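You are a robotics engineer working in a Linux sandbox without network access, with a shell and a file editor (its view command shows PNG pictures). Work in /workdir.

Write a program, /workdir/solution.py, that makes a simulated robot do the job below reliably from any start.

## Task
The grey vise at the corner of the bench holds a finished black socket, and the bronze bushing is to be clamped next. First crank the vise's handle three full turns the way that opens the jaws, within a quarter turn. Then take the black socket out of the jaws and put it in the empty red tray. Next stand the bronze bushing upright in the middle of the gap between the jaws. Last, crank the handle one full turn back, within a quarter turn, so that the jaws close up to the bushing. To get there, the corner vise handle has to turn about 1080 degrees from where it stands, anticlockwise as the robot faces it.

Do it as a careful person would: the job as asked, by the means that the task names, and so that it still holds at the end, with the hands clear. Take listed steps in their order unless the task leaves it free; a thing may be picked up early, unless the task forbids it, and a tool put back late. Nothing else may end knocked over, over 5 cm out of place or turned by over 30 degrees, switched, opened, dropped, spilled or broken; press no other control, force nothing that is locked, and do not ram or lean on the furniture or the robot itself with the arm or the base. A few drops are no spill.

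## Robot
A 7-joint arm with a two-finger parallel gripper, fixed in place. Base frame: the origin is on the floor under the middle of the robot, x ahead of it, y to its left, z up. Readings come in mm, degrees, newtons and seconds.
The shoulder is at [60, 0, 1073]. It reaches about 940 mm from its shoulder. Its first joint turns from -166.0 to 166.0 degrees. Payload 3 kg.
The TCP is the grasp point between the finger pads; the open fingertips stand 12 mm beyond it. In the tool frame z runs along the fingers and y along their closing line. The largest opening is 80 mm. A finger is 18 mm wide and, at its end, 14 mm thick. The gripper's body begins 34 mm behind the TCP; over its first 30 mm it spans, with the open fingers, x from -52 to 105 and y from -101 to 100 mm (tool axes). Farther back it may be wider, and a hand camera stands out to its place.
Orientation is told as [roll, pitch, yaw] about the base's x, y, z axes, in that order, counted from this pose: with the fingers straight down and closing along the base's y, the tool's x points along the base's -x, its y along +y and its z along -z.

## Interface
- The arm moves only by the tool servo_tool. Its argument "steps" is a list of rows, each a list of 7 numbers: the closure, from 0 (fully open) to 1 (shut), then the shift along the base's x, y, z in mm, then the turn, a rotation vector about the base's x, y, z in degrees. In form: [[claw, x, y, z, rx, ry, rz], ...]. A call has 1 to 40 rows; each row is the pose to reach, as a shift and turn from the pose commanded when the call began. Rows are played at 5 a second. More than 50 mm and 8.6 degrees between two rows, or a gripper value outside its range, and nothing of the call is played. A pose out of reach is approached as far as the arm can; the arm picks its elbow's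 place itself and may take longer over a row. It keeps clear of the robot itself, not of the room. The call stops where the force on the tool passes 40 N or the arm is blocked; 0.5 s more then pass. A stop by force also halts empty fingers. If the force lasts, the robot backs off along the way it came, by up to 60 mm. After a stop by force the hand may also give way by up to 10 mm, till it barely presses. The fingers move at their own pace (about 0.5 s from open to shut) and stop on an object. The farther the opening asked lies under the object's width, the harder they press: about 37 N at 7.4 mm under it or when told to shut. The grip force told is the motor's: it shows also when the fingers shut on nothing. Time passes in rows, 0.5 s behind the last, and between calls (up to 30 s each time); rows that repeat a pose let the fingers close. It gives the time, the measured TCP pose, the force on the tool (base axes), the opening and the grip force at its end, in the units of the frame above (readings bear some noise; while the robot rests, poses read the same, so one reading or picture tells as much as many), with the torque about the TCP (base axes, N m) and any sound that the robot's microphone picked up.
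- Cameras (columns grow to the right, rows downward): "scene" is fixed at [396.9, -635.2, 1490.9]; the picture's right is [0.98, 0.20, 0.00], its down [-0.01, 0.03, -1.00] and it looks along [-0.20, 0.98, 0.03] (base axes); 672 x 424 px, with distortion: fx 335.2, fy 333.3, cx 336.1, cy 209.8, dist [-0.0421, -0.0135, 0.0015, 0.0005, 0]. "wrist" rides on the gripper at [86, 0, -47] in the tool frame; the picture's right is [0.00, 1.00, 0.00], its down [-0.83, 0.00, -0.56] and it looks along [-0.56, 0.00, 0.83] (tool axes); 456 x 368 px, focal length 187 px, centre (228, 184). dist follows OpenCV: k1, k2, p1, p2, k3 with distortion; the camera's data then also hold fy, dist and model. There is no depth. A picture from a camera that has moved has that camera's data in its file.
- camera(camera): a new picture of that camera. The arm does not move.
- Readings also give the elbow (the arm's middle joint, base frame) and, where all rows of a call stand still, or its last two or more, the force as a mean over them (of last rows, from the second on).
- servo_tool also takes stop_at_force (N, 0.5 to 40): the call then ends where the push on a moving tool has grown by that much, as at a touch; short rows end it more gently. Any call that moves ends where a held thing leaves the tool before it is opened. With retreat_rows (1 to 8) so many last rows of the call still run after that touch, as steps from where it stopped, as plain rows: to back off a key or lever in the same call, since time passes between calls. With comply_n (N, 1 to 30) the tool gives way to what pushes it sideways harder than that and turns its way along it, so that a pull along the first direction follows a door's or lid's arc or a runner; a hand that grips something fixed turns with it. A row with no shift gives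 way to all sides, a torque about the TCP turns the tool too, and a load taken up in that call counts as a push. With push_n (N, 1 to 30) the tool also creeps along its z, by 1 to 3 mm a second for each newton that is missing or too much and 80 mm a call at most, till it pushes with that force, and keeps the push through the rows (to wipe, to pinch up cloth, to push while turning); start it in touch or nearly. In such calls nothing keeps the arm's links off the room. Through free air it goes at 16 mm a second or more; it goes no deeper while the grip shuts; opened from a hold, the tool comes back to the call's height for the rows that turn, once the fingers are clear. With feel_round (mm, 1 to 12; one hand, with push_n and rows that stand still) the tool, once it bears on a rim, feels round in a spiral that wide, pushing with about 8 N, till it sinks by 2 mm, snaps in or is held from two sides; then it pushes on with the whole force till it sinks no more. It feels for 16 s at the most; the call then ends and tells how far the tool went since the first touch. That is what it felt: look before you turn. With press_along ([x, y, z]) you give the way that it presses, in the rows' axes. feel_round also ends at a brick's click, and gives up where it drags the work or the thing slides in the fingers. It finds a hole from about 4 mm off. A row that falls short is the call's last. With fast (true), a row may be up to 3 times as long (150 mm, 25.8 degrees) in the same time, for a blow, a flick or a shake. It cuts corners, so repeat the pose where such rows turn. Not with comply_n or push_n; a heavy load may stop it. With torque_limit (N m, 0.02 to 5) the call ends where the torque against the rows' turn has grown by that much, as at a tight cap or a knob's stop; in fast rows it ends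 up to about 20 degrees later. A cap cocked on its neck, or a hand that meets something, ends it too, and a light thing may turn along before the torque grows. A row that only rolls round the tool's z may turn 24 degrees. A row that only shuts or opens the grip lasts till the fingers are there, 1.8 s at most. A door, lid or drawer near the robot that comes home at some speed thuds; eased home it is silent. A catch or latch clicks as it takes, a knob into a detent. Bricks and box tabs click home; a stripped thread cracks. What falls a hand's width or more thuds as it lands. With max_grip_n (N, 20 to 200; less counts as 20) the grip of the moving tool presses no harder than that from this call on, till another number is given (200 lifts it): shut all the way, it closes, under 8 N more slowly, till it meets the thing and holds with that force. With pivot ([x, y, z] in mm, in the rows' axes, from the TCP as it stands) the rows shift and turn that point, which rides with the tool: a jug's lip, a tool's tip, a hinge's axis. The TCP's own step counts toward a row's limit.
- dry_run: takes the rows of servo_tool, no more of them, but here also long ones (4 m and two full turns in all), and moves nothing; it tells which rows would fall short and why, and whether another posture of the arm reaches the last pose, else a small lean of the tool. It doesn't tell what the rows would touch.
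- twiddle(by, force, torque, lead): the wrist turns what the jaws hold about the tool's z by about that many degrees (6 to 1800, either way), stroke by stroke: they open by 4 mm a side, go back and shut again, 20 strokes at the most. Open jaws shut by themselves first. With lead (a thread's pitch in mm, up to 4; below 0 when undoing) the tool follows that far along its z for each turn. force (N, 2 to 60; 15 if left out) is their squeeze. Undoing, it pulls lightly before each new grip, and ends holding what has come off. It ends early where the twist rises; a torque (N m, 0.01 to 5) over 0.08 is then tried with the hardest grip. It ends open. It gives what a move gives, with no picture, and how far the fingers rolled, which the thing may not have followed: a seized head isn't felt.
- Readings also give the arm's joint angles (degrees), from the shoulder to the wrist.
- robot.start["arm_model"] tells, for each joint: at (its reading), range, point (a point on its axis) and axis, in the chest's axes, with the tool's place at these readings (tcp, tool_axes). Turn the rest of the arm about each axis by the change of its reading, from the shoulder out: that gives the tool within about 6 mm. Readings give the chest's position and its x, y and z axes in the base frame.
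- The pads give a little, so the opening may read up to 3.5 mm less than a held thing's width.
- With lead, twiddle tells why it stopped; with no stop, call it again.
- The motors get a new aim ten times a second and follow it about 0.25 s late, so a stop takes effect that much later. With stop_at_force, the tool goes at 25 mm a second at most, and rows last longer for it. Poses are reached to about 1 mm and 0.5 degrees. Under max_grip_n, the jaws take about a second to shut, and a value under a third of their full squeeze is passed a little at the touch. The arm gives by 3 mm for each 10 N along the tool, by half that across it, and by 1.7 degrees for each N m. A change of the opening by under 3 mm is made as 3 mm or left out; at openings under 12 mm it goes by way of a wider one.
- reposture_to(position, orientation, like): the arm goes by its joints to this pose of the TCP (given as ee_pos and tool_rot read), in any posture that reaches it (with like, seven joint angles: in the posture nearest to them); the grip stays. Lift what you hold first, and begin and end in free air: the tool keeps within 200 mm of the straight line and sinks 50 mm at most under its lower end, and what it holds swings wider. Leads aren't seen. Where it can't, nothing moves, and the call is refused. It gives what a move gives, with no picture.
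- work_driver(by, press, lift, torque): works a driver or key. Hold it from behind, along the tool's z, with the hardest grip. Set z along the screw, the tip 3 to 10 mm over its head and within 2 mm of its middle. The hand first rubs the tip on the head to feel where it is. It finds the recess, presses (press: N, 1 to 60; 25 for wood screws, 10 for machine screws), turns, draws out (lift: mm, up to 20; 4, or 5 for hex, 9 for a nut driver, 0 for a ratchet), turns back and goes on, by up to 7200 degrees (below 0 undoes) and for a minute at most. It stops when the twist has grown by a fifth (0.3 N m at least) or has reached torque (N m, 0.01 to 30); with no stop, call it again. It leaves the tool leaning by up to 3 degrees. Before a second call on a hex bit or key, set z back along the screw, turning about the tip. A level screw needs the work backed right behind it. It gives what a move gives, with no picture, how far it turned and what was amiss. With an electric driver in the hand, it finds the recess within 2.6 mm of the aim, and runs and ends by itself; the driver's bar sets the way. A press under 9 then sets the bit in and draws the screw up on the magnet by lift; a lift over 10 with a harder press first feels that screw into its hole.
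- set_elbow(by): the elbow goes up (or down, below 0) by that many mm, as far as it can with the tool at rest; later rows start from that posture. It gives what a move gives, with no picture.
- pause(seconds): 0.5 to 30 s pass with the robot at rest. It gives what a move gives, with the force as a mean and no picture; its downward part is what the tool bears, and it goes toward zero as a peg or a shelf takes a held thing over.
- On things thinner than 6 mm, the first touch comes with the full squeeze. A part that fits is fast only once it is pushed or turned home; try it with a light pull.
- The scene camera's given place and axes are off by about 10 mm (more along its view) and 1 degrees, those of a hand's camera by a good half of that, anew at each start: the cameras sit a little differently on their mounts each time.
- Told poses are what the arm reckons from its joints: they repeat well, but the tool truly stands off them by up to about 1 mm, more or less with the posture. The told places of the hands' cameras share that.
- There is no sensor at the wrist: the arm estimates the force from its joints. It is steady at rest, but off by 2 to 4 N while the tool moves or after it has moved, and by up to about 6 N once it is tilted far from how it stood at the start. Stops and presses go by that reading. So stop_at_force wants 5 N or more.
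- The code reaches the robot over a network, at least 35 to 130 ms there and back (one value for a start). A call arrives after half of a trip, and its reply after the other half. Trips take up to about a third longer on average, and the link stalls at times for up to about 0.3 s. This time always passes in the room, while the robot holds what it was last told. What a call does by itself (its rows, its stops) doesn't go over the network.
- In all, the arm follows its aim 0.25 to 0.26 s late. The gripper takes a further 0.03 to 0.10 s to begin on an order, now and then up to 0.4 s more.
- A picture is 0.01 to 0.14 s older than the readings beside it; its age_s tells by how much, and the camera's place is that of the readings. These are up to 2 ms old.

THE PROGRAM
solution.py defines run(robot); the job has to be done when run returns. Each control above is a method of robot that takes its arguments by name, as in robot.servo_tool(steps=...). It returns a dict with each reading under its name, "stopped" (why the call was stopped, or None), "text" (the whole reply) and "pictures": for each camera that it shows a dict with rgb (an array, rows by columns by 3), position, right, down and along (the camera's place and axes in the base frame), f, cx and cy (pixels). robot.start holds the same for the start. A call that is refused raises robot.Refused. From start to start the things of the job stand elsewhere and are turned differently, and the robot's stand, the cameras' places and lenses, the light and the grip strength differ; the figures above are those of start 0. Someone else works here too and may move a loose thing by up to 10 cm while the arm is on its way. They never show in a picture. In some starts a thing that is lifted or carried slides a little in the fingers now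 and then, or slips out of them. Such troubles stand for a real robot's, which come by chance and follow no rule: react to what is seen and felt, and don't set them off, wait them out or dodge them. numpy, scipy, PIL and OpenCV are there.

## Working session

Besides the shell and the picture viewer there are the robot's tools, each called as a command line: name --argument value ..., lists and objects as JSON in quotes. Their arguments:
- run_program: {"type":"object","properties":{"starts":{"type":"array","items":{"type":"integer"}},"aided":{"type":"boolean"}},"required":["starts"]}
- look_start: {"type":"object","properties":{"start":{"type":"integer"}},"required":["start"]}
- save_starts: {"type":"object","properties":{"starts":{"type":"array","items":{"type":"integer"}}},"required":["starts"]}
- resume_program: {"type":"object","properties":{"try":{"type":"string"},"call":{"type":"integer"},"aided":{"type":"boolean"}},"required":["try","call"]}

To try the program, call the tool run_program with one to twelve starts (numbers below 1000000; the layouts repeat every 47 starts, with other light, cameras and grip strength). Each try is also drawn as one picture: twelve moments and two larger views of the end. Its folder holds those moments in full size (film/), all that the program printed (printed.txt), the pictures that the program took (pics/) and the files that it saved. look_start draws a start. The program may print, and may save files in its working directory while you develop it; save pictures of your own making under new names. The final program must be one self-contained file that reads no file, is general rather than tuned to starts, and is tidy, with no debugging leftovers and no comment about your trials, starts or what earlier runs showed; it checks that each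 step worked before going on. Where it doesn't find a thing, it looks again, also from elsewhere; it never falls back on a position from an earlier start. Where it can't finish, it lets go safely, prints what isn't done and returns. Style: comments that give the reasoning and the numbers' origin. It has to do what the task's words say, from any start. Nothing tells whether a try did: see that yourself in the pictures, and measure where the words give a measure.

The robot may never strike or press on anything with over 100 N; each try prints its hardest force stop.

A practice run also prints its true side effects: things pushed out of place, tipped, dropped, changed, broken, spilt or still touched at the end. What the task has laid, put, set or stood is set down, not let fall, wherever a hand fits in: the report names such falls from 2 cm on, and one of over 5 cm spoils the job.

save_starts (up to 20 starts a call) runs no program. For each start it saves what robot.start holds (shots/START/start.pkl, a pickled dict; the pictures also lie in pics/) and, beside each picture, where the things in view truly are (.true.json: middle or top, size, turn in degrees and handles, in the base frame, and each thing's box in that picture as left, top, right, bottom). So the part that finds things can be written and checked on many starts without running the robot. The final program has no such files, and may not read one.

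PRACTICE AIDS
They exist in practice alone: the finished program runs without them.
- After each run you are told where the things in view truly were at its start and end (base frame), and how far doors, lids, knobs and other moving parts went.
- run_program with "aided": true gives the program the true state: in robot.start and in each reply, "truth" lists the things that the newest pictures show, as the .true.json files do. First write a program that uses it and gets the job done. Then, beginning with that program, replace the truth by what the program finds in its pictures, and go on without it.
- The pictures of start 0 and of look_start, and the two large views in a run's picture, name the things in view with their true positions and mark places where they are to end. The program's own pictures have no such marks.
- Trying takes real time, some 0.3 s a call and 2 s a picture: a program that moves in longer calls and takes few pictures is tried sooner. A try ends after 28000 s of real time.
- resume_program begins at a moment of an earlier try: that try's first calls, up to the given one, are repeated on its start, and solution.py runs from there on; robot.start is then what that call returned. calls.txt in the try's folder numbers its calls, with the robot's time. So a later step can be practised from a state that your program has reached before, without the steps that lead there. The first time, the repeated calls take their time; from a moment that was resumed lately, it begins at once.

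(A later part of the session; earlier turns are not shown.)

```bash
cd /workdir; cat > tab.py <<'E'
import pickle,json,numpy as np,glob,os
def load(s):
    d=pickle.load(open(f'shots/{s}/start.pkl','rb'))
    T={}
    for c in ('scene','wrist'):
        for t in json.load(open(f'shots/{s}/pics/000_{c}.true.json'))['things']:
            T.setdefault(t['name'],t)
    return d,T
if __name__=='__main__':
  for s in range(50):
    d,T=load(s)
    h=T.get('corner vise handle')
    if h is None: print(s,'no handle',list(T)); continue
    p=np.array(h['pivot']); u=-np.array(h['axis']); u/=np.linalg.norm(u); v=np.cross([0,0,1],u)
    yaw=np.degrees(np.arctan2(u[1],u[0]))
    L=lambda q:np.round([(np.array(q)-p)@u,(np.array(q)-p)@v]).astype(int).tolist()
    print(s,'piv',p.astype(int),round(yaw),h['now'],'knob',L(h['handles'][0]),h['handles'][0][2],'sock',L(T['impact socket']['centre']) if 'impact socket' in T else None,'bush',(L(T['bronze bushing']['centre']),int(np.hypot(T['bronze bushing']['centre'][0]-60,T['bronze bushing']['centre'][1]))) if 'bronze bushing' in T else None,'tray',(L(T['scrap tray']['top']),int(T['scrap tray']['yaw']-yaw)%180,int(np.hypot(T['scrap tray']['top'][0]-60,T['scrap tray']['top'][1]))) if 'scrap tray' in T else None)
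E
python3 tab.py
python3 - <<'E'
from PIL import Image, ImageDraw
for k in range(0,48,12):
    M=Image.new('RGB',(672*3,424*4))
    for i in range(12):
        im=Image.open(f'/workdir/shots/{k+i}/pics/000_scene.png').convert('RGB'); ImageDraw.Draw(im).text((5,5),str(k+i),fill=(255,255,0))
        M.paste(im,(672*(i%3),424*(i//3)))
    M.save(f'/workdir/pics/scenes{k}.png')
E
```

```text
0 piv [321 632 978] 45 2790.0 knob [-42, 0] 910.0 sock [112, 0] bush ([171, -158], 809) tray ([226, -300], 90, 858)
1 piv [ 632 -320  978] -45 2790.0 knob [-42, -1] 910.0 sock [112, -1] bush ([164, -146], 795) tray ([227, -301], 90, 866)
2 piv [723 170 978] 0 2790.0 knob [-42, 0] 910.0 sock [112, 0] bush ([157, -170], 820) tray ([168, -344], 11, 849)
3 piv [321 632 978] 45 2790.0 knob [-42, 0] 910.0 sock [112, 0] bush ([163, -153], 801) tray ([226, -300], 90, 858)
4 piv [321 632 978] 45 2790.0 knob [-42, 0] 910.0 sock [112, 0] bush ([162, -149], 801) tray ([179, -357], 10, 815)
5 piv [321 632 978] 45 2790.0 knob [-42, 0] 910.0 sock [113, -4] bush ([156, -170], 793) tray ([226, -300], 90, 858)
6 piv [321 632 978] 45 2790.0 knob [-42, 0] 910.0 sock None bush ([170, -148], 810) tray ([194, -282], 90, 826)
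7 piv [723 220 978] 0 2790.0 knob [-42, 0] 910.0 sock [112, 0] bush ([168, -163], 832) tray ([203, -291], 91, 868)
8 piv [356 667 978] 45 2790.0 knob [-42, 0] 910.0 sock [112, 0] bush ([170, -157], 857) tray ([175, -369], 171, 862)
9 piv [ 632 -320  978] -45 2790.0 knob [-42, -1] 910.0 sock [112, -1] bush ([177, -173], 808) tray ([227, -301], 90, 866)
10 piv [673 220 978] 0 2790.0 knob [-42, 0] 910.0 sock [112, 0] bush ([160, -144], 776) tray ([227, -300], 90, 843)
11 piv [321 632 978] 45 2790.0 knob [-42, 0] 910.0 sock [113, -11] bush ([156, -170], 793) tray ([226, -300], 90, 858)
12 piv [673 220 978] 0 2790.0 knob [-42, 0] 910.0 sock [112, 0] bush ([159, -145], 775) tray ([227, -300], 90, 843)
13 piv [ 632 -320  978] -45 2790.0 knob [-42, -1] 910.0 sock [112, 11] bush ([156, -170], 787) tray ([227, -301], 90, 866)
14 piv [ 632 -321  978] -45 2790.0 knob [-42, 0] 910.0 sock [112, 0] bush ([170, -146], 801) tray ([226, -300], 90, 866)
15 piv [673 220 978] 0 2790.0 knob [-42, 0] 910.0 sock [112, 0] bush ([166, -156], 781) tray ([227, -300], 90, 843)
16 piv [356 667 978] 45 2790.0 knob [-42, 0] 910.0 sock [112, 0] bush ([147, -147], 836) tray ([226, -300], 90, 907)
17 piv [ 632 -320  978] -45 2790.0 knob [-42, -1] 910.0 sock [112, -1] bush ([173, -166], 804) tray ([227, -301], 90, 866)
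18 piv [673 220 978] 0 2790.0 knob [-42, 0] 910.0 sock [112, 0] bush ([167, -147], 783) tray ([227, -300], 90, 843)
19 piv [673 220 978] 0 2790.0 knob [-42, 0] 910.0 sock [112, 0] bush ([174, -151], 790) tray ([227, -300], 90, 843)
20 piv [321 632 978] 45 2790.0 knob [-42, 0] 910.0 sock [112, 0] bush ([154, -156], 792) tray ([166, -361], 8, 803)
21 piv [673 220 978] 0 2790.0 knob [-42, 0] 910.0 sock [112, 0] bush ([170, -152], 785) tray ([227, -300], 90, 843)
22 piv [ 632 -320  978] -45 2790.0 knob [-42, -1] 910.0 sock [112, -1] bush ([148, -158], 778) tray ([227, -301], 90, 866)
23 piv [321 632 978] 45 2790.0 knob [-42, 0] 910.0 sock [112, 0] bush ([170, -150], 809) tray ([226, -300], 90, 858)
24 piv [321 632 978] 45 2790.0 knob [-42, 0] 910.0 sock [112, 0] bush ([148, -144], 788) tray ([226, -300], 90, 858)
25 piv [321 632 978] 45 2790.0 knob [-42, 0] 910.0 sock [112, 0] bush ([151, -144], 791) tray ([226, -300], 90, 858)
26 piv [321 632 978] 45 2790.0 knob [-42, 0] 910.0 sock [112, 0] bush ([175, -165], 812) tray ([226, -300], 90, 858)
27 piv [321 632 978] 45 2790.0 knob [-42, 0] 910.0 sock [112, 0] bush ([151, -152], 789) tray ([226, -300], 90, 858)
28 piv [ 632 -321  978] -45 2790.0 knob [-42, 0] 910.0 sock [112, 0] bush ([170, -145], 802) tray ([226, -300], 90, 866)
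29 piv [673 220 978] 0 2790.0 knob [-42, 0] 910.0 sock [112, 0] bush ([172, -150], 788) tray ([227, -300], 90, 843)
30 piv [321 632 978] 45 2790.0 knob [-42, 0] 910.0 sock [112, 0] bush ([174, -144], 814) tray ([226, -300], 90, 858)
31 piv [321 632 978] 45 2790.0 knob [-42, 0] 910.0 sock [112, 0] bush ([170, -150], 809) tray ([226, -300], 90, 858)
32 piv [723 170 978] 0 2790.0 knob [-42, 0] 910.0 sock [116, -6] bush ([166, -147], 829) tray ([227, -300], 90, 899)
33 piv [ 632 -321  978] -45 2790.0 knob [-42, 0] 910.0 sock [112, 0] bush ([156, -170], 787) tray ([185, -334], 4, 831)
34 piv [356 667 978] 45 2790.0 knob [-42, 0] 910.0 sock [112, 0] bush ([166, -169], 852) tray ([226, -300], 90, 907)
35 piv [ 632 -321  978] -45 2790.0 knob [-42, 0] 910.0 sock [112, 0] bush ([173, -168], 804) tray ([226, -300], 90, 866)
36 piv [ 632 -320  978] -45 2790.0 knob [-42, -1] 910.0 sock [112, -1] bush ([147, -158], 778) tray ([227, -301], 90, 866)
37 piv [723 170 978] 0 2790.0 knob [-42, 0] 910.0 sock [112, 0] bush ([157, -170], 820) tray ([185, -290], 90, 856)
38 piv [673 220 978] 0 2790.0 knob [-42, 0] 910.0 sock [112, 0] bush ([157, -170], 771) tray ([185, -340], 4, 806)
39 piv [321 632 978] 45 2790.0 knob [-42, 0] 910.0 sock [112, 0] bush ([175, -148], 814) tray ([226, -300], 90, 858)
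40 piv [321 632 978] 45 2790.0 knob [-42, 0] 910.0 sock [112, 0] bush ([168, -142], 808) tray ([226, -300], 90, 858)
41 piv [723 170 978] 0 2790.0 knob [-42, 0] 910.0 sock [112, 0] bush ([160, -145], 823) tray ([162, -361], 174, 846)
42 piv [ 632 -321  978] -45 2790.0 knob [-42, 0] 910.0 sock [112, 0] bush ([150, -146], 782) tray ([226, -300], 90, 866)
43 piv [673 220 978] 0 2790.0 knob [-42, 0] 910.0 sock [112, 0] bush ([175, -155], 790) tray ([227, -300], 90, 843)
44 piv [391 632 978] 45 2790.0 knob [-42, -1] 910.0 sock [112, -1] bush ([159, -161], 841) tray ([227, -301], 90, 912)
45 piv [321 632 978] 45 2790.0 knob [-42, 0] 910.0 sock [112, 0] bush ([149, -162], 787) tray ([226, -300], 90, 858)
46 piv [321 632 978] 45 2790.0 knob [-42, 0] 910.0 sock [112, 0] bush ([156, -157], 794) tray ([226, -300], 90, 858)
47 piv [321 632 978] 45 2790.0 knob [-42, 0] 910.0 sock [112, 0] bush ([171, -158], 809) tray ([226, -300], 90, 858)
48 piv [ 632 -321  978] -45 2790.0 knob [-42, 0] 910.0 sock [112, 0] bush ([163, -145], 795) tray ([226, -300], 90, 866)
49 piv [723 170 978] 0 2790.0 knob [-42, 0] 910.0 sock [112, 0] bush ([157, -170], 820) tray ([168, -344], 11, 849)
```

View /workdir/pics/scenes0.png

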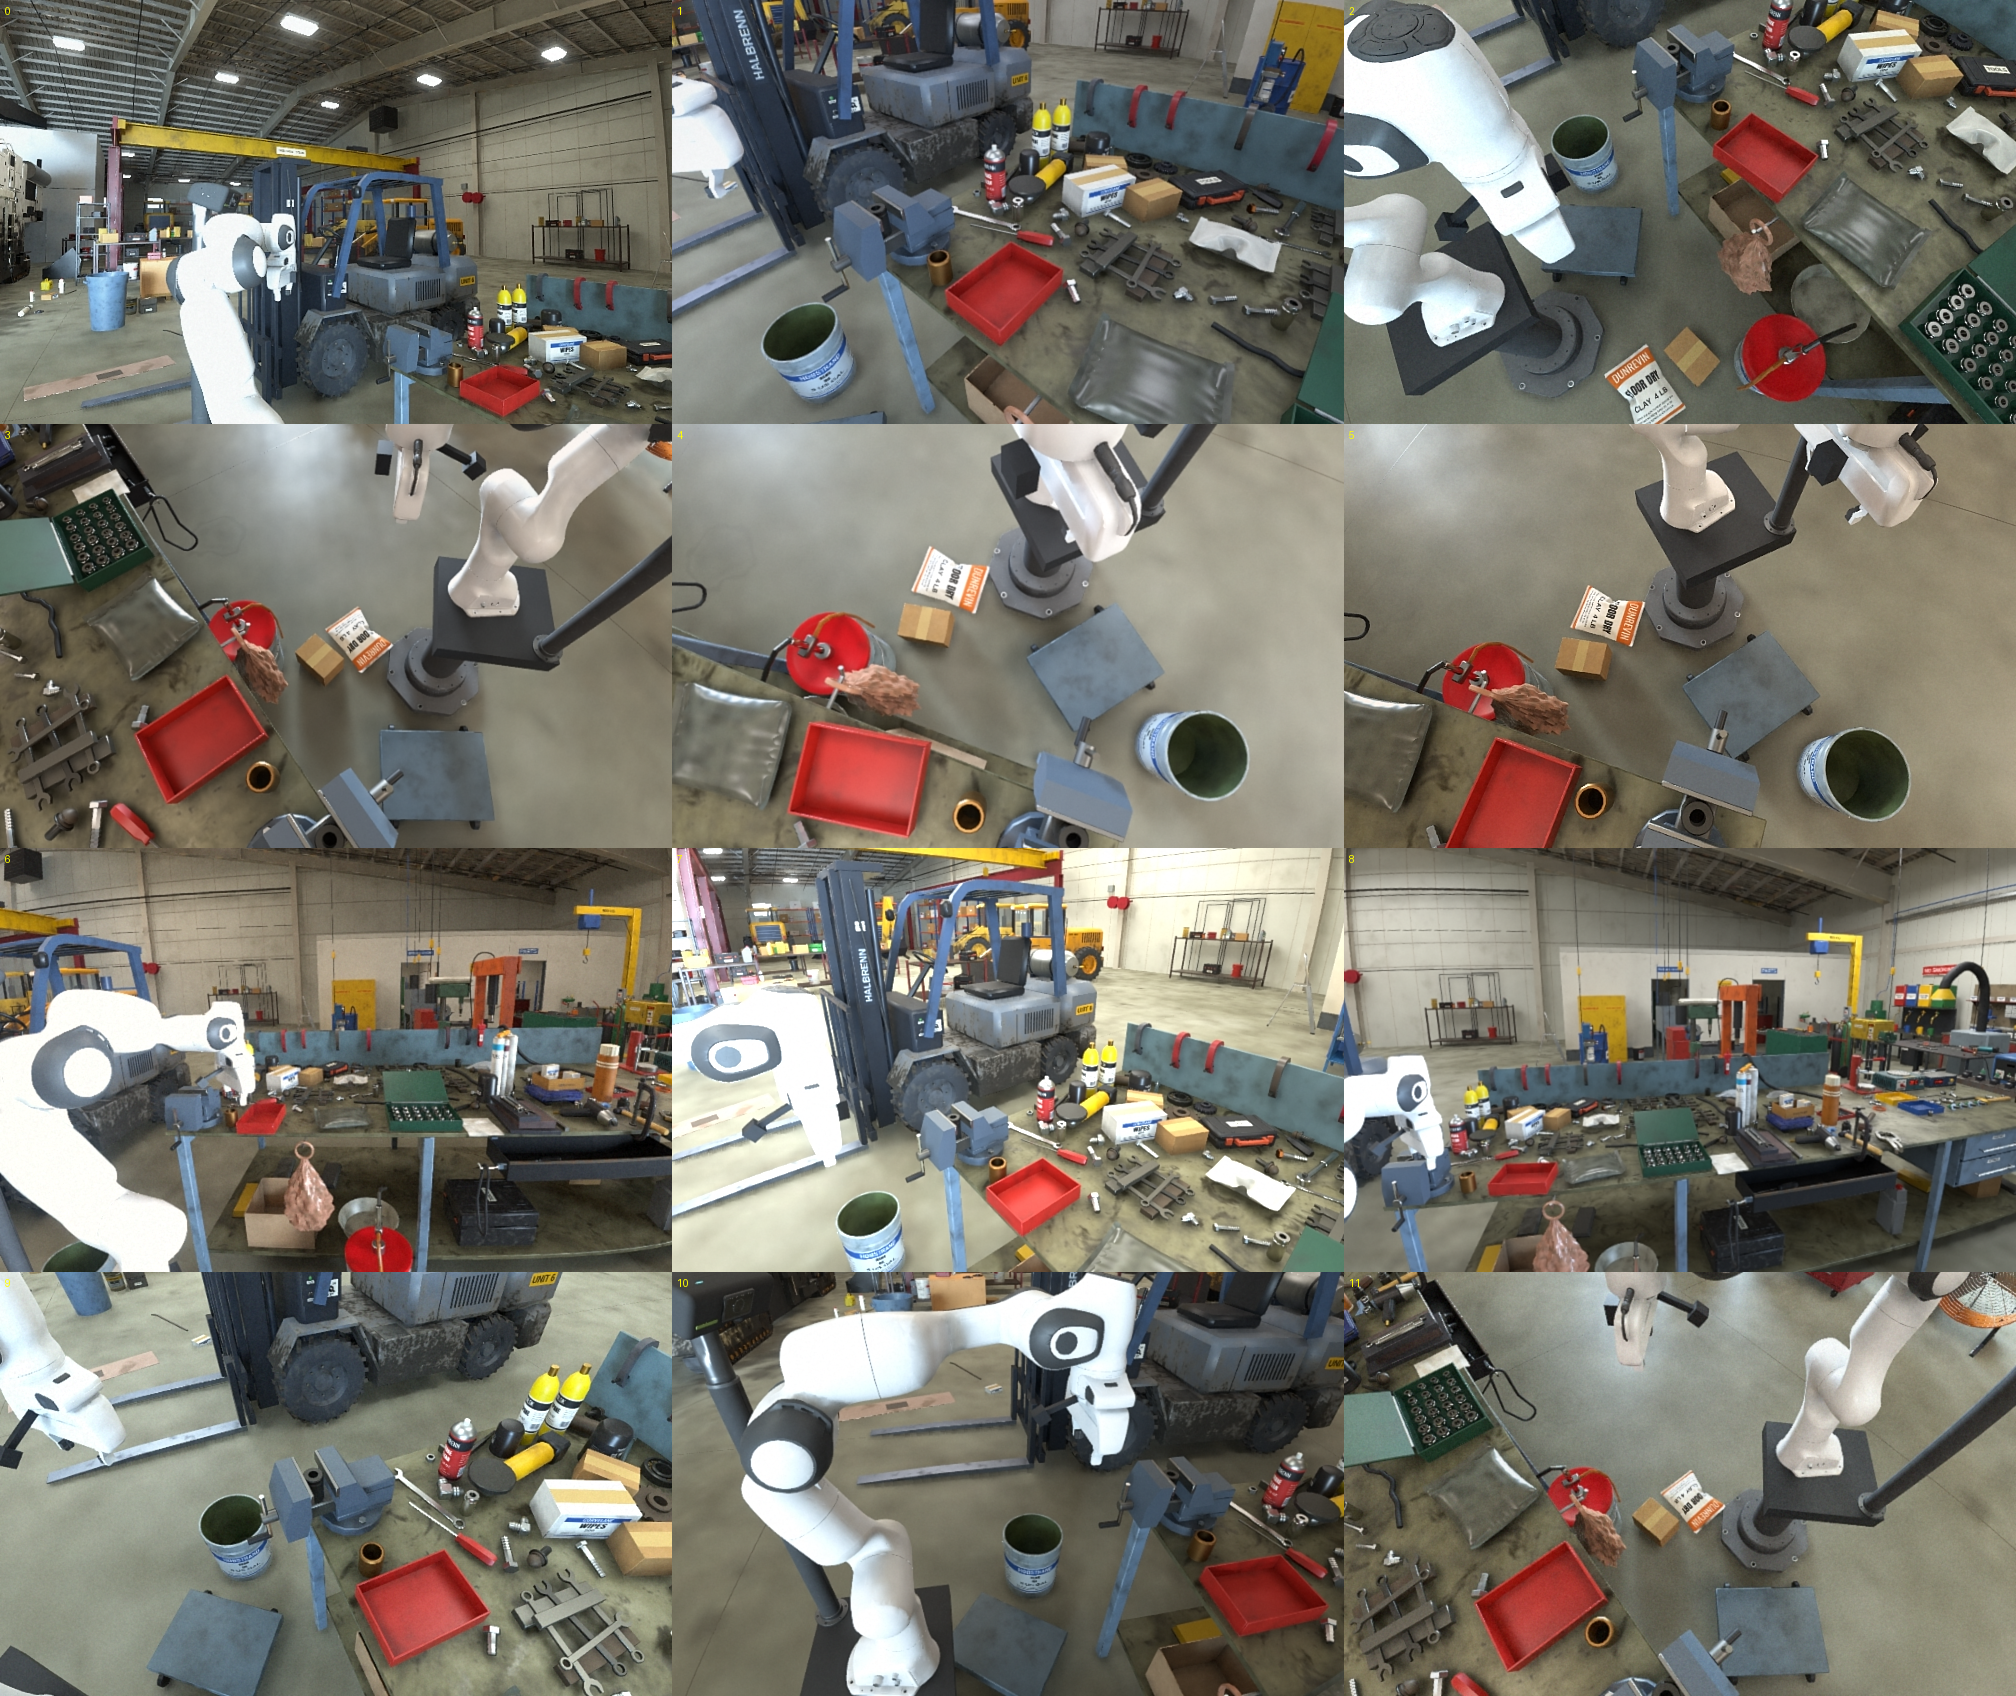

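```bash
mkdir -p /workdir/dev; cd /workdir/dev; cat > base.py <<'E'
import numpy as np, cv2, pickle, json
from scipy.spatial.transform import Rotation as Rot
from scipy.optimize import least_squares
R0=np.diag([-1.,1,-1]); UP=np.array([0,0,1.])
def unit(a): a=np.asarray(a,float); return a/np.linalg.norm(a)
def rot(axis,deg): return Rot.from_rotvec(unit(axis)*np.radians(deg)).as_matrix()
def R_of(rpy): return Rot.from_euler('xyz',rpy,degrees=True).as_matrix()@R0
def rpy_of(R): return Rot.from_matrix(R@R0).as_euler('xyz',degrees=True)
def tool(yaw,tilt,roll=0):
    "fingers tilt outward along heading yaw; roll 0: camera on robot side/below, 180: far side/above"
    return rot(UP,yaw)@rot([0,1,0],-tilt)@R0@rot(UP,roll)
class Arm:
    def __init__(s,st):
        m=st['arm_model']; s.at=np.array(m['at']); s.rng=np.array(m['range'])
        C=np.array(st['chest axes']).T; c=np.array(st['chest position'])
        s.pt=np.array(m['point'])@C.T+c; s.ax=np.array(m['axis'])@C.T; s.ax/=np.linalg.norm(s.ax,axis=1)[:,None]
        s.tcp=C@np.array(m['tcp'])+c; s.R=C@np.array(m['tool_axes']).T
    def fk(s,q):
        R=np.eye(3); t=np.zeros(3); P=[];A=[]
        Rs=Rot.from_rotvec(s.ax*np.radians(np.asarray(q)-s.at)[:,None]).as_matrix()
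        for i in range(7):
            P.append(R@s.pt[i]+t); A.append(R@s.ax[i])
            t=t+R@(s.pt[i]-Rs[i]@s.pt[i]); R=R@Rs[i]
        return R@s.tcp+t,R@s.R,np.array(P),np.array(A)
    def ik(s,p,R,q0,it=60,margin=2):
        q=np.array(q0,float); lo=s.rng[:,0]+margin; hi=s.rng[:,1]-margin
        for k in range(it):
            tp,tR,P,A=s.fk(q)
            e=np.r_[(p-tp)/300,Rot.from_matrix(R@tR.T).as_rotvec()]
            if np.linalg.norm(e)<1e-3: break
            J=np.vstack([np.cross(A,tp-P).T/300,A.T])
            w=np.ones(7)
            for _ in range(3):
                Jw=J*w; dq=np.degrees(w*(Jw.T@np.linalg.solve(Jw@Jw.T+1e-3*np.eye(6),e)))
                bad=((q<=lo+1e-6)&(dq<0))|((q>=hi-1e-6)&(dq>0))
                if not bad.any(): break
                w[bad]=0
            dq*=min(1,15/np.abs(dq).max()); q=np.clip(q+dq,lo,hi)
        return q,np.linalg.norm(e)*300
E
cat > ex.py <<'E'
class Bot:
    def __init__(s,robot):
        s.r=robot; s.st=robot.start; s.last=robot.start; s.claw=0.; s.arm=Arm(robot.start) if 'arm_model' in robot.start else None
        s.p=np.array(s.st['ee_pos']); s.R=R_of(s.st['tool_rot'])
    def sync(s):
        s.p=np.array(s.last['ee_pos']); s.R=R_of(s.last['tool_rot'])
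    def path(s,poses,**kw):
        while poses:
            ch,poses=poses[:40],poses[40:]
            rows=[[s.claw,*(p-s.p),*np.degrees(Rot.from_matrix(R@s.R.T).as_rotvec())] for p,R in ch]
            s.last=s.r.servo_tool(steps=[[float(x) for x in r] for r in rows],**kw)
            s.p,s.R=ch[-1]
            if s.last['stopped']: print('STOP',s.last['text']); s.sync(); return False
        return True
    def go(s,p,R=None,step=40,**kw):
        p=np.array(p,float); R=s.R if R is None else R
        rv=Rot.from_matrix(R@s.R.T).as_rotvec()
        n=int(max(1,np.ceil(np.linalg.norm(p-s.p)/step),np.ceil(np.degrees(np.linalg.norm(rv))/8)))
        ok=s.path([(s.p+(p-s.p)*k/n,Rot.from_rotvec(rv*k/n).as_matrix()@s.R) for k in range(1,n+1)],**kw)
        e=np.linalg.norm(np.array(s.last['ee_pos'])-p)
        if e>3: print('short',e,s.last['text']); s.sync()
        return ok
    def rep(s,p,R,like=None):
        kw={} if like is None else dict(like=[float(x) for x in like])
        s.last=s.r.reposture_to(position=[float(x) for x in p],orientation=[float(x) for x in rpy_of(R)],**kw); s.sync()
    def look(s,c='wrist'):
        s.last=s.r.camera(camera=c); return s.last['pictures'][c]
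E
cat > e1.py <<'E'
def run(robot):
    import os
    print(os.getcwd(), os.path.exists('/workdir/dev/base.py'))
    b=Bot(robot)
    print(robot.start.get('truth'))
    T={t['name']:t for t in robot.start['truth']}
    h=T['corner vise handle']; P=np.array(h['pivot']); u=-unit(h['axis']); v=np.cross(UP,u); yaw=np.degrees(np.arctan2(u[1],u[0]))
    W=lambda a,b_,z:P+a*u+b_*v+(z-978)*UP
    CAM=np.array([86,0,-47.])
    def view(c,R):
        b.go(c-R@CAM,R); print(b.last['joint angles']); b.look()
    view(W(-250,0,1300),tool(yaw,0))
    print(b.last['text']); print(b.last.keys()); print(b.last['pictures'].keys())
    view(W(-200,0,1100),tool(yaw,30))
    view(W(-200,0,1000),tool(yaw,45))
    view(W(-200,0,1100),tool(yaw,30))
    view(W(-170,170,1100),tool(yaw-45,20))
    view(W(-170,170,1250),tool(yaw-45,0))
    view(W(-170,-170,1250),tool(yaw+45,0))
    view(W(-170,-170,1100),tool(yaw+45,20))
    view(W(-170,-170,1250),tool(yaw+45,0))
    view(W(-50,0,1200),tool(yaw,0))
    view(W(-50,0,1300),tool(yaw,0,0))
    b.go(b.p,tool(yaw,0,-90)); b.go(b.p,tool(yaw,0,-180)); print(b.last['joint angles'])
    view(W(100,0,1300),tool(yaw,35,180))
    view(W(100,0,1200),tool(yaw,35,180))
    view(W(20,0,1200),tool(yaw,35,180))
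    view(W(160,-100,1200),tool(yaw,35,180))
    view(W(180,-220,1200),tool(yaw,35,180))
    b.look('scene')
E
cat base.py ex.py e1.py > ../solution.py
```

```text
(no output)
```

run_program --starts '[1]' --aided true

```text
start 1: the program ran to its end; ended at 32 s after 35 calls; force stops 0; side effects: none; picture: runs/005_start1/film.png
truly, at the start (base frame, mm): corner vise handle middle [624.0, -312.0, 962.0], turned to 2790.0 degrees (shut 0.0, open 5760.0); impact socket middle [711.0, -400.0, 1035.0], turned -45.0 degrees; scrap tray top [580.0, -693.0, 904.0], turned 45.0 degrees; bronze bushing middle [645.0, -539.0, 935.0], turned -44.0 degrees; corner vise jaws top [713.0, -401.0, 1000.0], turned -45.0 degrees; corner vise jaw middle [694.0, -382.0, 999.0], slid to 46.5 (shut 0.0, open 96.0)
truly, at the end (base frame, mm): corner vise handle middle [624.0, -312.0, 962.0], turned to 2790.0 degrees (shut 0.0, open 5760.0); impact socket middle [711.0, -400.0, 1035.0], turned -45.0 degrees; scrap tray top [580.0, -693.0, 904.0], turned 45.0 degrees; bronze bushing middle [645.0, -539.0, 935.0], turned -44.0 degrees; corner vise jaws top [713.0, -401.0, 1000.0], turned -45.0 degrees; scrap tray middle [580.0, -693.0, 925.0], turned 45.0 degrees; corner vise jaw middle [694.0, -382.0, 999.0], slid to 46.5 (shut 0.0, open 96.0); hex bolt middle [562.0, -845.0, 913.0], turned 9.0 degrees; screwdriver middle [795.0, -719.0, 914.0], turned 66.0 degrees; combination wrench middle [888.0, -642.0, 904.0], turned -119.0 degrees; chrome socket middle [882.0, -749.0, 935.0], turned -157.0 degrees; rusty bolt middle [783.0, -859.0, 913.0], turned -167.0 degrees; elbow fitting middle [936.0, -694.0, 918.0], turned -68.0 degrees; combination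 wrench middle [606.0, -965.0, 923.0], turned 41.0 degrees
truly, parts that move: corner vise handle turns from 0 (shut) to 5760 (open) degrees: 2790 at the start, 2790 to 2790 on the way, 2790 at the end; corner vise jaw slides from 0 (shut) to 96 (open) mm: 46.5 at the start, 46.5 to 46.5 on the way, 46.5 at the end
/workdir/runs/005_start1 True
[{'name': 'corner vise handle', 'centre': [624.0, -312.0, 962.0], 'handles': [[602.0, -291.0, 910.0]], 'moves': 'turns', 'axis': [-0.71, 0.71, 0.0], 'pivot': [632.0, -320.0, 978.0], 'now': 2790.0, 'shut_open': [0.0, 5760.0]}, {'name': 'impact socket', 'centre': [711.0, -400.0, 1035.0], 'size': [44.0, 44.0, 75.0], 'yaw': -45.0, 'tilt': 0, 'foot_top_z': [998.0, 1073.0]}, {'name': 'scrap tray', 'top': [580.0, -693.0, 904.0], 'size': [140.0, 200.0], 'yaw': 45.0}, {'name': 'bronze bushing', 'centre': [645.0, -539.0, 935.0], 'size': [56.0, 56.0, 70.0], 'yaw': -44.0, 'tilt': 0, 'foot_top_z': [900.0, 970.0]}, {'name': 'corner vise jaws', 'top': [713.0, -401.0, 1000.0], 'size': [40.0, 120.0], 'yaw': -45.0}, {'name': 'corner vise jaw', 'centre': [694.0, -382.0, 999.0], 'moves': 'slides', 'axis': [-0.71, 0.71, 0.0], 'now': 46.5, 'shut_open': [0.0, 96.0]}]
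[-28.1, -10.7, 3.6, 103.9, 0.6, 86.5, 20.6]
taken
dict_keys(['stopped', 'text', 'taken', 'truth', 'pictures'])
dict_keys(['wrist'])
[-31.9, -10.6, 6.2, 135.5, -18.6, 27.8, 33.7]
[-48.6, -3.2, 16.6, 138.2, -85.1, 8.4, 95.0]
[-33.5, -10.7, 7.7, 135.8, -17.5, 27.6, 32.9]
[-30.2, 6.5, 18.9, 110.4, -24.8, 61.8, 90.0]
[-32.7, 6.6, 17.7, 91.2, -2.1, 82.6, 75.0]
[-41.4, -6.6, 3.6, 106.7, 0.5, 79.9, -38.0]
[-39.0, -9.7, -0.4, 132.2, 18.1, 43.2, -51.3]
[-39.6, -6.8, 2.0, 107.0, 0.2, 79.6, -37.7]
[-35.1, 25.9, 7.0, 70.7, -3.1, 83.7, 16.7]
[-32.8, 36.8, 6.1, 37.5, -3.8, 105.7, 16.1]
[-40.7, 37.9, 24.4, 37.8, -15.4, 106.3, -160.4]
[-55.4, 10.4, 28.4, 97.7, -21.9, 41.0, -151.3]
[-53.3, 14.3, 24.8, 106.8, -29.9, 28.9, -143.5]
[-54.6, 0.4, 26.1, 123.7, -24.1, 24.0, -144.2]
[-60.4, 21.5, 24.1, 98.0, -23.9, 28.9, -157.9]
[-71.2, 24.9, 26.3, 94.0, -16.0, 28.9, -173.7]
```

```bash
cd /workdir; ls runs/005_start1 runs/005_start1/pics; cat > dev/mont.py <<'E'
import sys,glob
from PIL import Image, ImageDraw
def mont(files,out,cols=3,scale=1.0):
    ims=[Image.open(f).convert('RGB') for f in files]
    w,h=[int(x*scale) for x in ims[0].size]
    M=Image.new('RGB',(w*cols,h*((len(ims)+cols-1)//cols)))
    for i,(f,im) in enumerate(zip(files,ims)):
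        im=im.resize((w,h),Image.LANCZOS); ImageDraw.Draw(im).text((5,5),f.split('/')[-1],fill=(255,255,0)); M.paste(im,(w*(i%cols),h*(i//cols)))
    M.save(out)
if __name__=='__main__':
    mont(sys.argv[4:],sys.argv[1],int(sys.argv[2]),float(sys.argv[3]))
E
python3 dev/mont.py pics/m.png 4 1.0 $(ls runs/005_start1/pics/*wrist.png | tail -16)
```

```text
runs/005_start1:
calls.txt
film
film.png
pics
printed.txt
solution.py

runs/005_start1/pics:
000_scene.json
000_scene.png
000_wrist.json
000_wrist.png
002_wrist.json
002_wrist.png
004_wrist.json
004_wrist.png
006_wrist.json
006_wrist.png
009_wrist.json
009_wrist.png
011_wrist.json
011_wrist.png
013_wrist.json
013_wrist.png
016_wrist.json
016_wrist.png
018_wrist.json
018_wrist.png
020_wrist.json
020_wrist.png
022_wrist.json
022_wrist.png
025_wrist.json
025_wrist.png
030_wrist.json
030_wrist.png
032_wrist.json
032_wrist.png
034_wrist.json
034_wrist.png
037_wrist.json
037_wrist.png
039_wrist.json
039_wrist.png
040_scene.json
040_scene.png
```

View /workdir/pics/m.png

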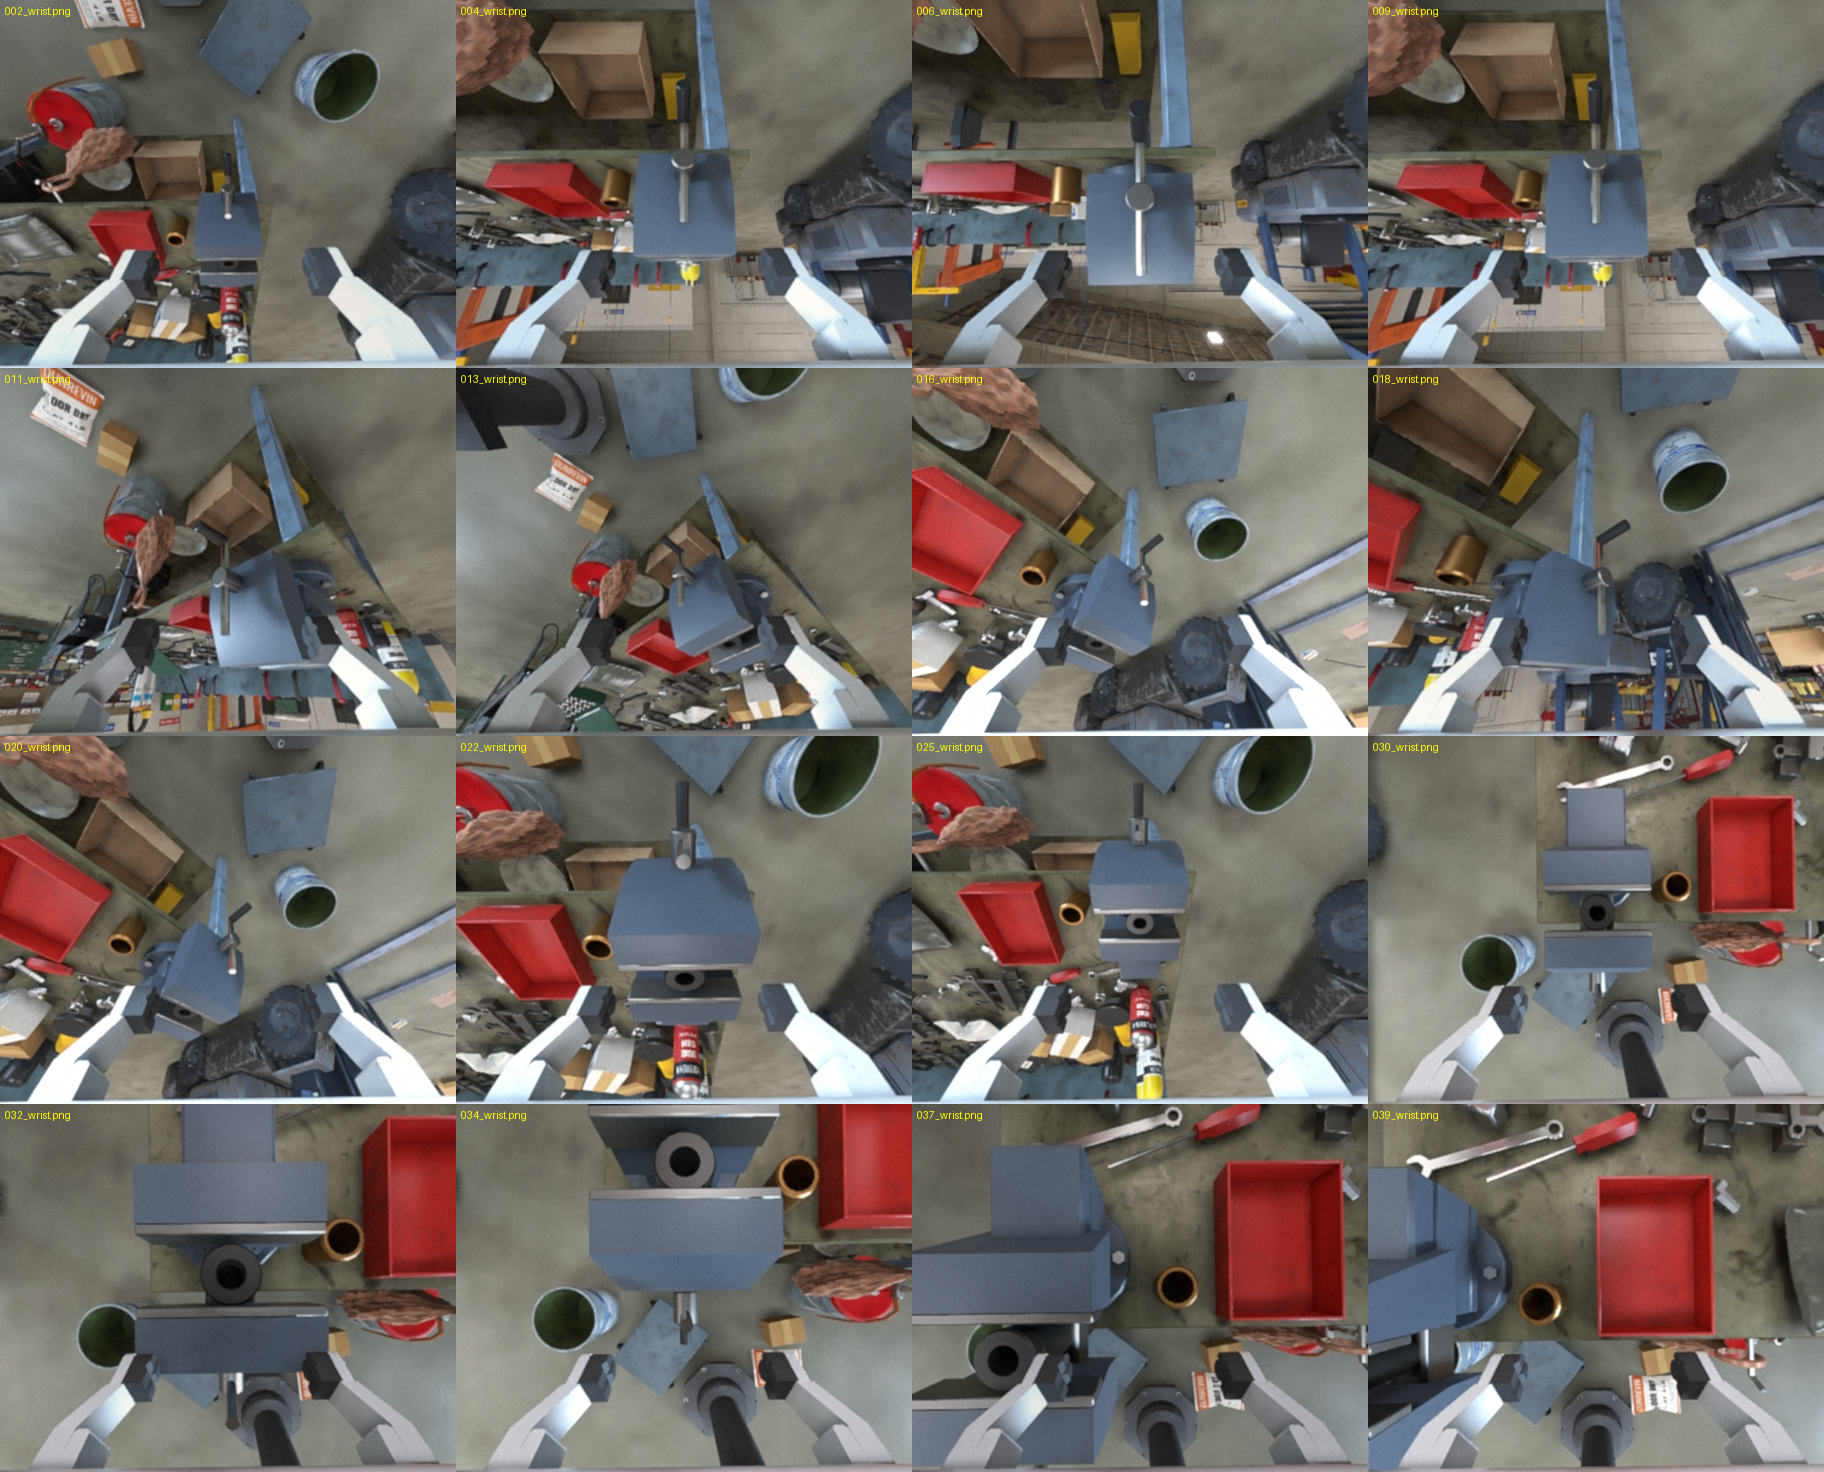

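```bash
cd /workdir; cat > dev/zoom.py <<'E'
import sys,cv2,numpy as np
def crop(f,x0,y0,x1,y1,k,gamma=0.75):
    im=cv2.imread(f) if isinstance(f,str) else f
    im=im[y0:y1,x0:x1]; im=cv2.resize(im,None,fx=k,fy=k,interpolation=cv2.INTER_CUBIC)
    im=(255*(im/255.)**gamma).astype(np.uint8)
    for x in range((x0+19)//20*20,x1,20):
        X=int((x-x0+.5)*k); cv2.line(im,(X,0),(X,6),(0,255,255)); cv2.putText(im,str(x),(X-10,18),0,.35,(0,255,255))
    for y in range((y0+19)//20*20,y1,20):
        Y=int((y-y0+.5)*k); cv2.line(im,(0,Y),(6,Y),(0,255,255)); cv2.putText(im,str(y),(8,Y+4),0,.35,(0,255,255))
    return im
def grid(ims,cols):
    h=max(i.shape[0] for i in ims); w=max(i.shape[1] for i in ims)
    M=np.zeros((h*((len(ims)+cols-1)//cols),w*cols,3),np.uint8)
    for n,i in enumerate(ims): M[n//cols*h:n//cols*h+i.shape[0],n%cols*w:n%cols*w+i.shape[1]]=i
    return M
E
python3 - <<'E'
import sys; sys.path.insert(0,'dev')
from zoom import *
d='runs/005_start1/pics/%03d_wrist.png'
cv2.imwrite('pics/z.png',grid([crop(d%11,170,140,370,320,4),crop(d%18,100,140,300,320,4),crop(d%22,130,30,330,290,3),crop(d%6,140,90,320,300,4)],2))
E
```

```text
(no output)
```

View /workdir/pics/z.png

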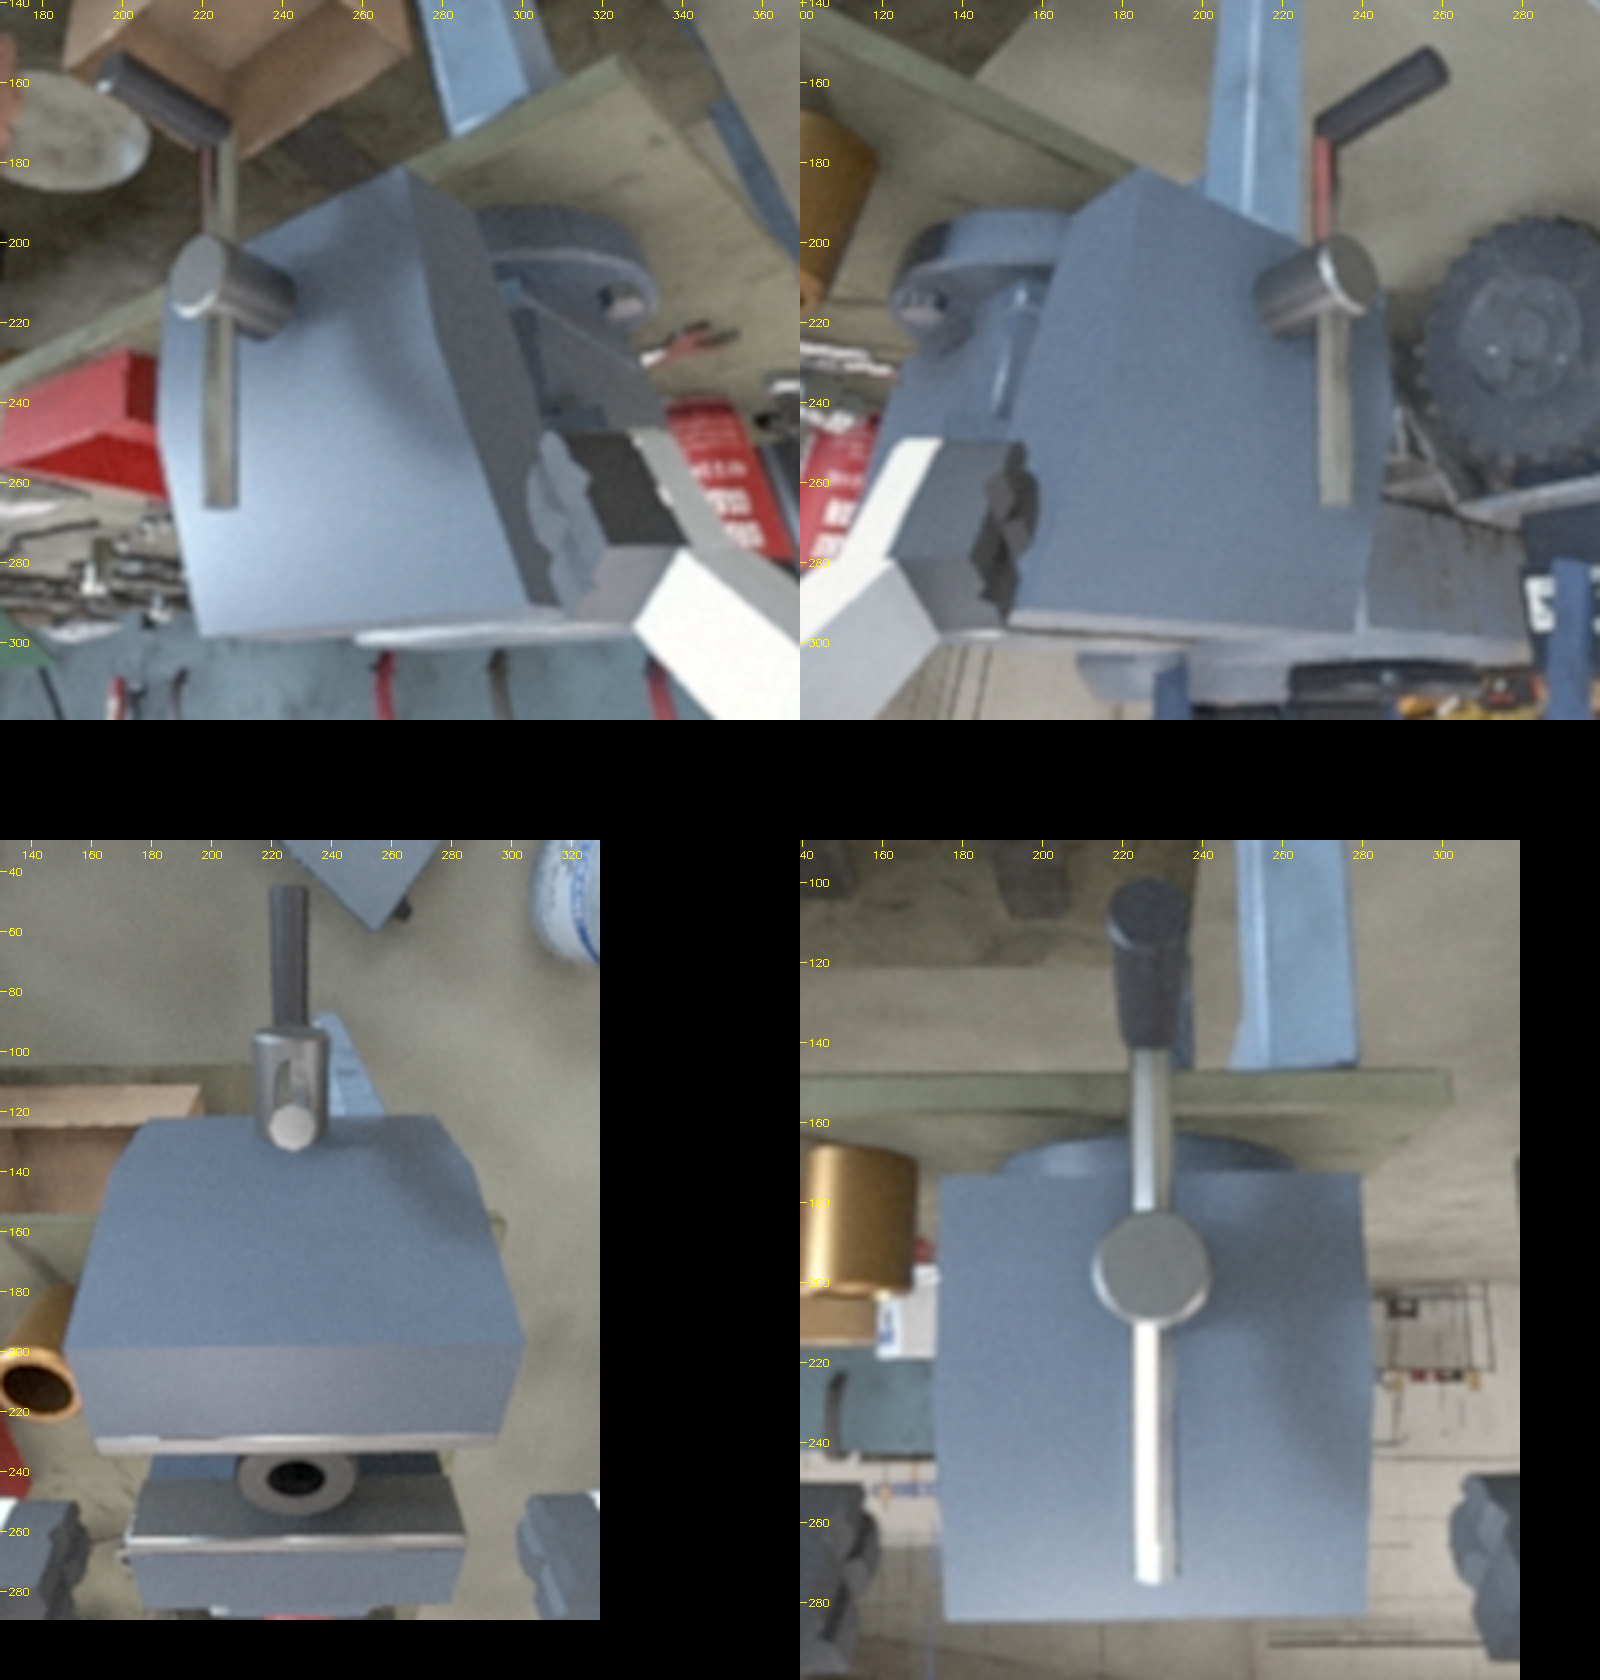

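```bash
cd /workdir/dev; cat > tri.py <<'E'
from base import *
d='../runs/005_start1/pics/%03d_wrist.json'
P=np.array([631.8,-320.4,978]); u=unit([1,-1,0]); v=np.cross(UP,u); V=np.array([u,v,UP])
obs={22:dict(mfR=(152.5,198),mfL=(304,198),msR=(162,233),msL=(294,232),mbR=(180,123),mbL=(275,122),fsR=(171,262),fsL=(284,261),frR=(176,285),frL=(280,284),sock=(228,242),tip=(226,45),bar=(226.5,125)),
6:dict(mfR=(175.5,284),mfL=(280.5,283),mbR=(174,173),mbL=(279,172.5),hub=(227,196),tip=(226.5,108),bar=(228,275)),
11:dict(mbL=(270.5,181),mfR=(219.5,298),mfL=(301,291),hub=(218,208),tip=(197,157),bar=(224.5,266)),
18:dict(mbR=(184,181),mfR=(152,293),mfL=(241,296),tip=(259,156),bar=(233,265),hub=(236,208)),
32:dict(frL=(133,59),frR=(326,59),fsL=(134,128),fsR=(326,128),msL=(135,203),msR=(328,203),mfL=(135,268),sock=(231,170),bush=(343,134)),
30:dict(frL=(176,114),frR=(282,114),fsL=(176,153),fsR=(282,153),msL=(177,195),msR=(283,195),mfL=(177,233),mfR=(283,233),sock=(229,177),aL=(199,52),aR=(257,52),bush=(308,150),t1=(342,61),t2=(428,61),t3=(343,176),t4=(429,176)),
34:dict(msL=(134,86),msR=(326,85),mfL=(134,151),mfR=(327,150),fsL=(130,10),fsR=(323,9),sock=(229,58),bush=(341,73)),
37:dict(aL=(79,42),aR=(169,42),frR=(182,146),fsR=(182,219),bush=(266,184),t1=(314,58),t2=(432,57),t3=(315,216),t4=(433,215)),
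39:dict(bush=(173,201),t1=(229,73),t2=(346,73),t3=(229,232),t4=(347,232))}
cams={k:json.load(open(d%k)) for k in obs}
names=sorted({n for o in obs.values() for n in o})
def res(x):
    dR=Rot.from_rotvec(x[3:6]).as_matrix(); r=[]
    for k,o in obs.items():
        c=cams[k]; A=np.array([c['right'],c['down'],c['along']]).T; pos=np.array(c['position'])+A@x[:3]; A=A@dR
        for n,px in o.items():
            X=P+x[6+3*names.index(n):][:3]@V; q=(X-pos)@A
            r+=list(c['f']*q[:2]/q[2]+[c['cx']-.5,c['cy']-.5]-px)
    return np.r_[r,x[:3]/10,x[3:6]*30]
x=least_squares(res,np.r_[np.zeros(6),np.tile([50,0,30.],len(names))]).x
print(x[:3],np.degrees(x[3:6]),np.std(res(x)))
for i,n in enumerate(names): print(n,np.round(x[6+3*i:9+3*i]+[0,0,978],1))
E
python3 tri.py
```

```text
[-0.38914939 -3.09546916 -2.59364411] [-0.39442591 -0.13007775  0.64188511] 0.7681433714126668
aL [ 300.2   40.9 1026.3]
aR [ 298.3  -45.2 1027.3]
bar [  -8.    -1.2 1051.3]
bush [ 163.8 -147.9  962.9]
frL [ 189.2   63.9 1076.1]
frR [ 188.7  -68.  1075. ]
fsL [ 142.2   64.3 1075.8]
fsR [ 140.2  -66.7 1076. ]
hub [-18.   -1.9 976.6]
mbL [ 21.6  63.3 943.7]
mbR [ 22.5 -66.3 942.5]
mfL [  46.1   63.6 1076.9]
mfR [  45.1  -66.1 1077.9]
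msL [  90.8   63.7 1075.5]
msR [  89.2  -66.6 1076.7]
sock [ 112.8   -1.6 1069.7]
t1 [ 339.2 -222.9  942.2]
t2 [ 335.6 -385.2  945.3]
t3 [ 117.1 -220.2  943.3]
t4 [ 115.6 -384.4  943.1]
tip [-6.400e+01 -9.000e-01  9.096e+02]
```

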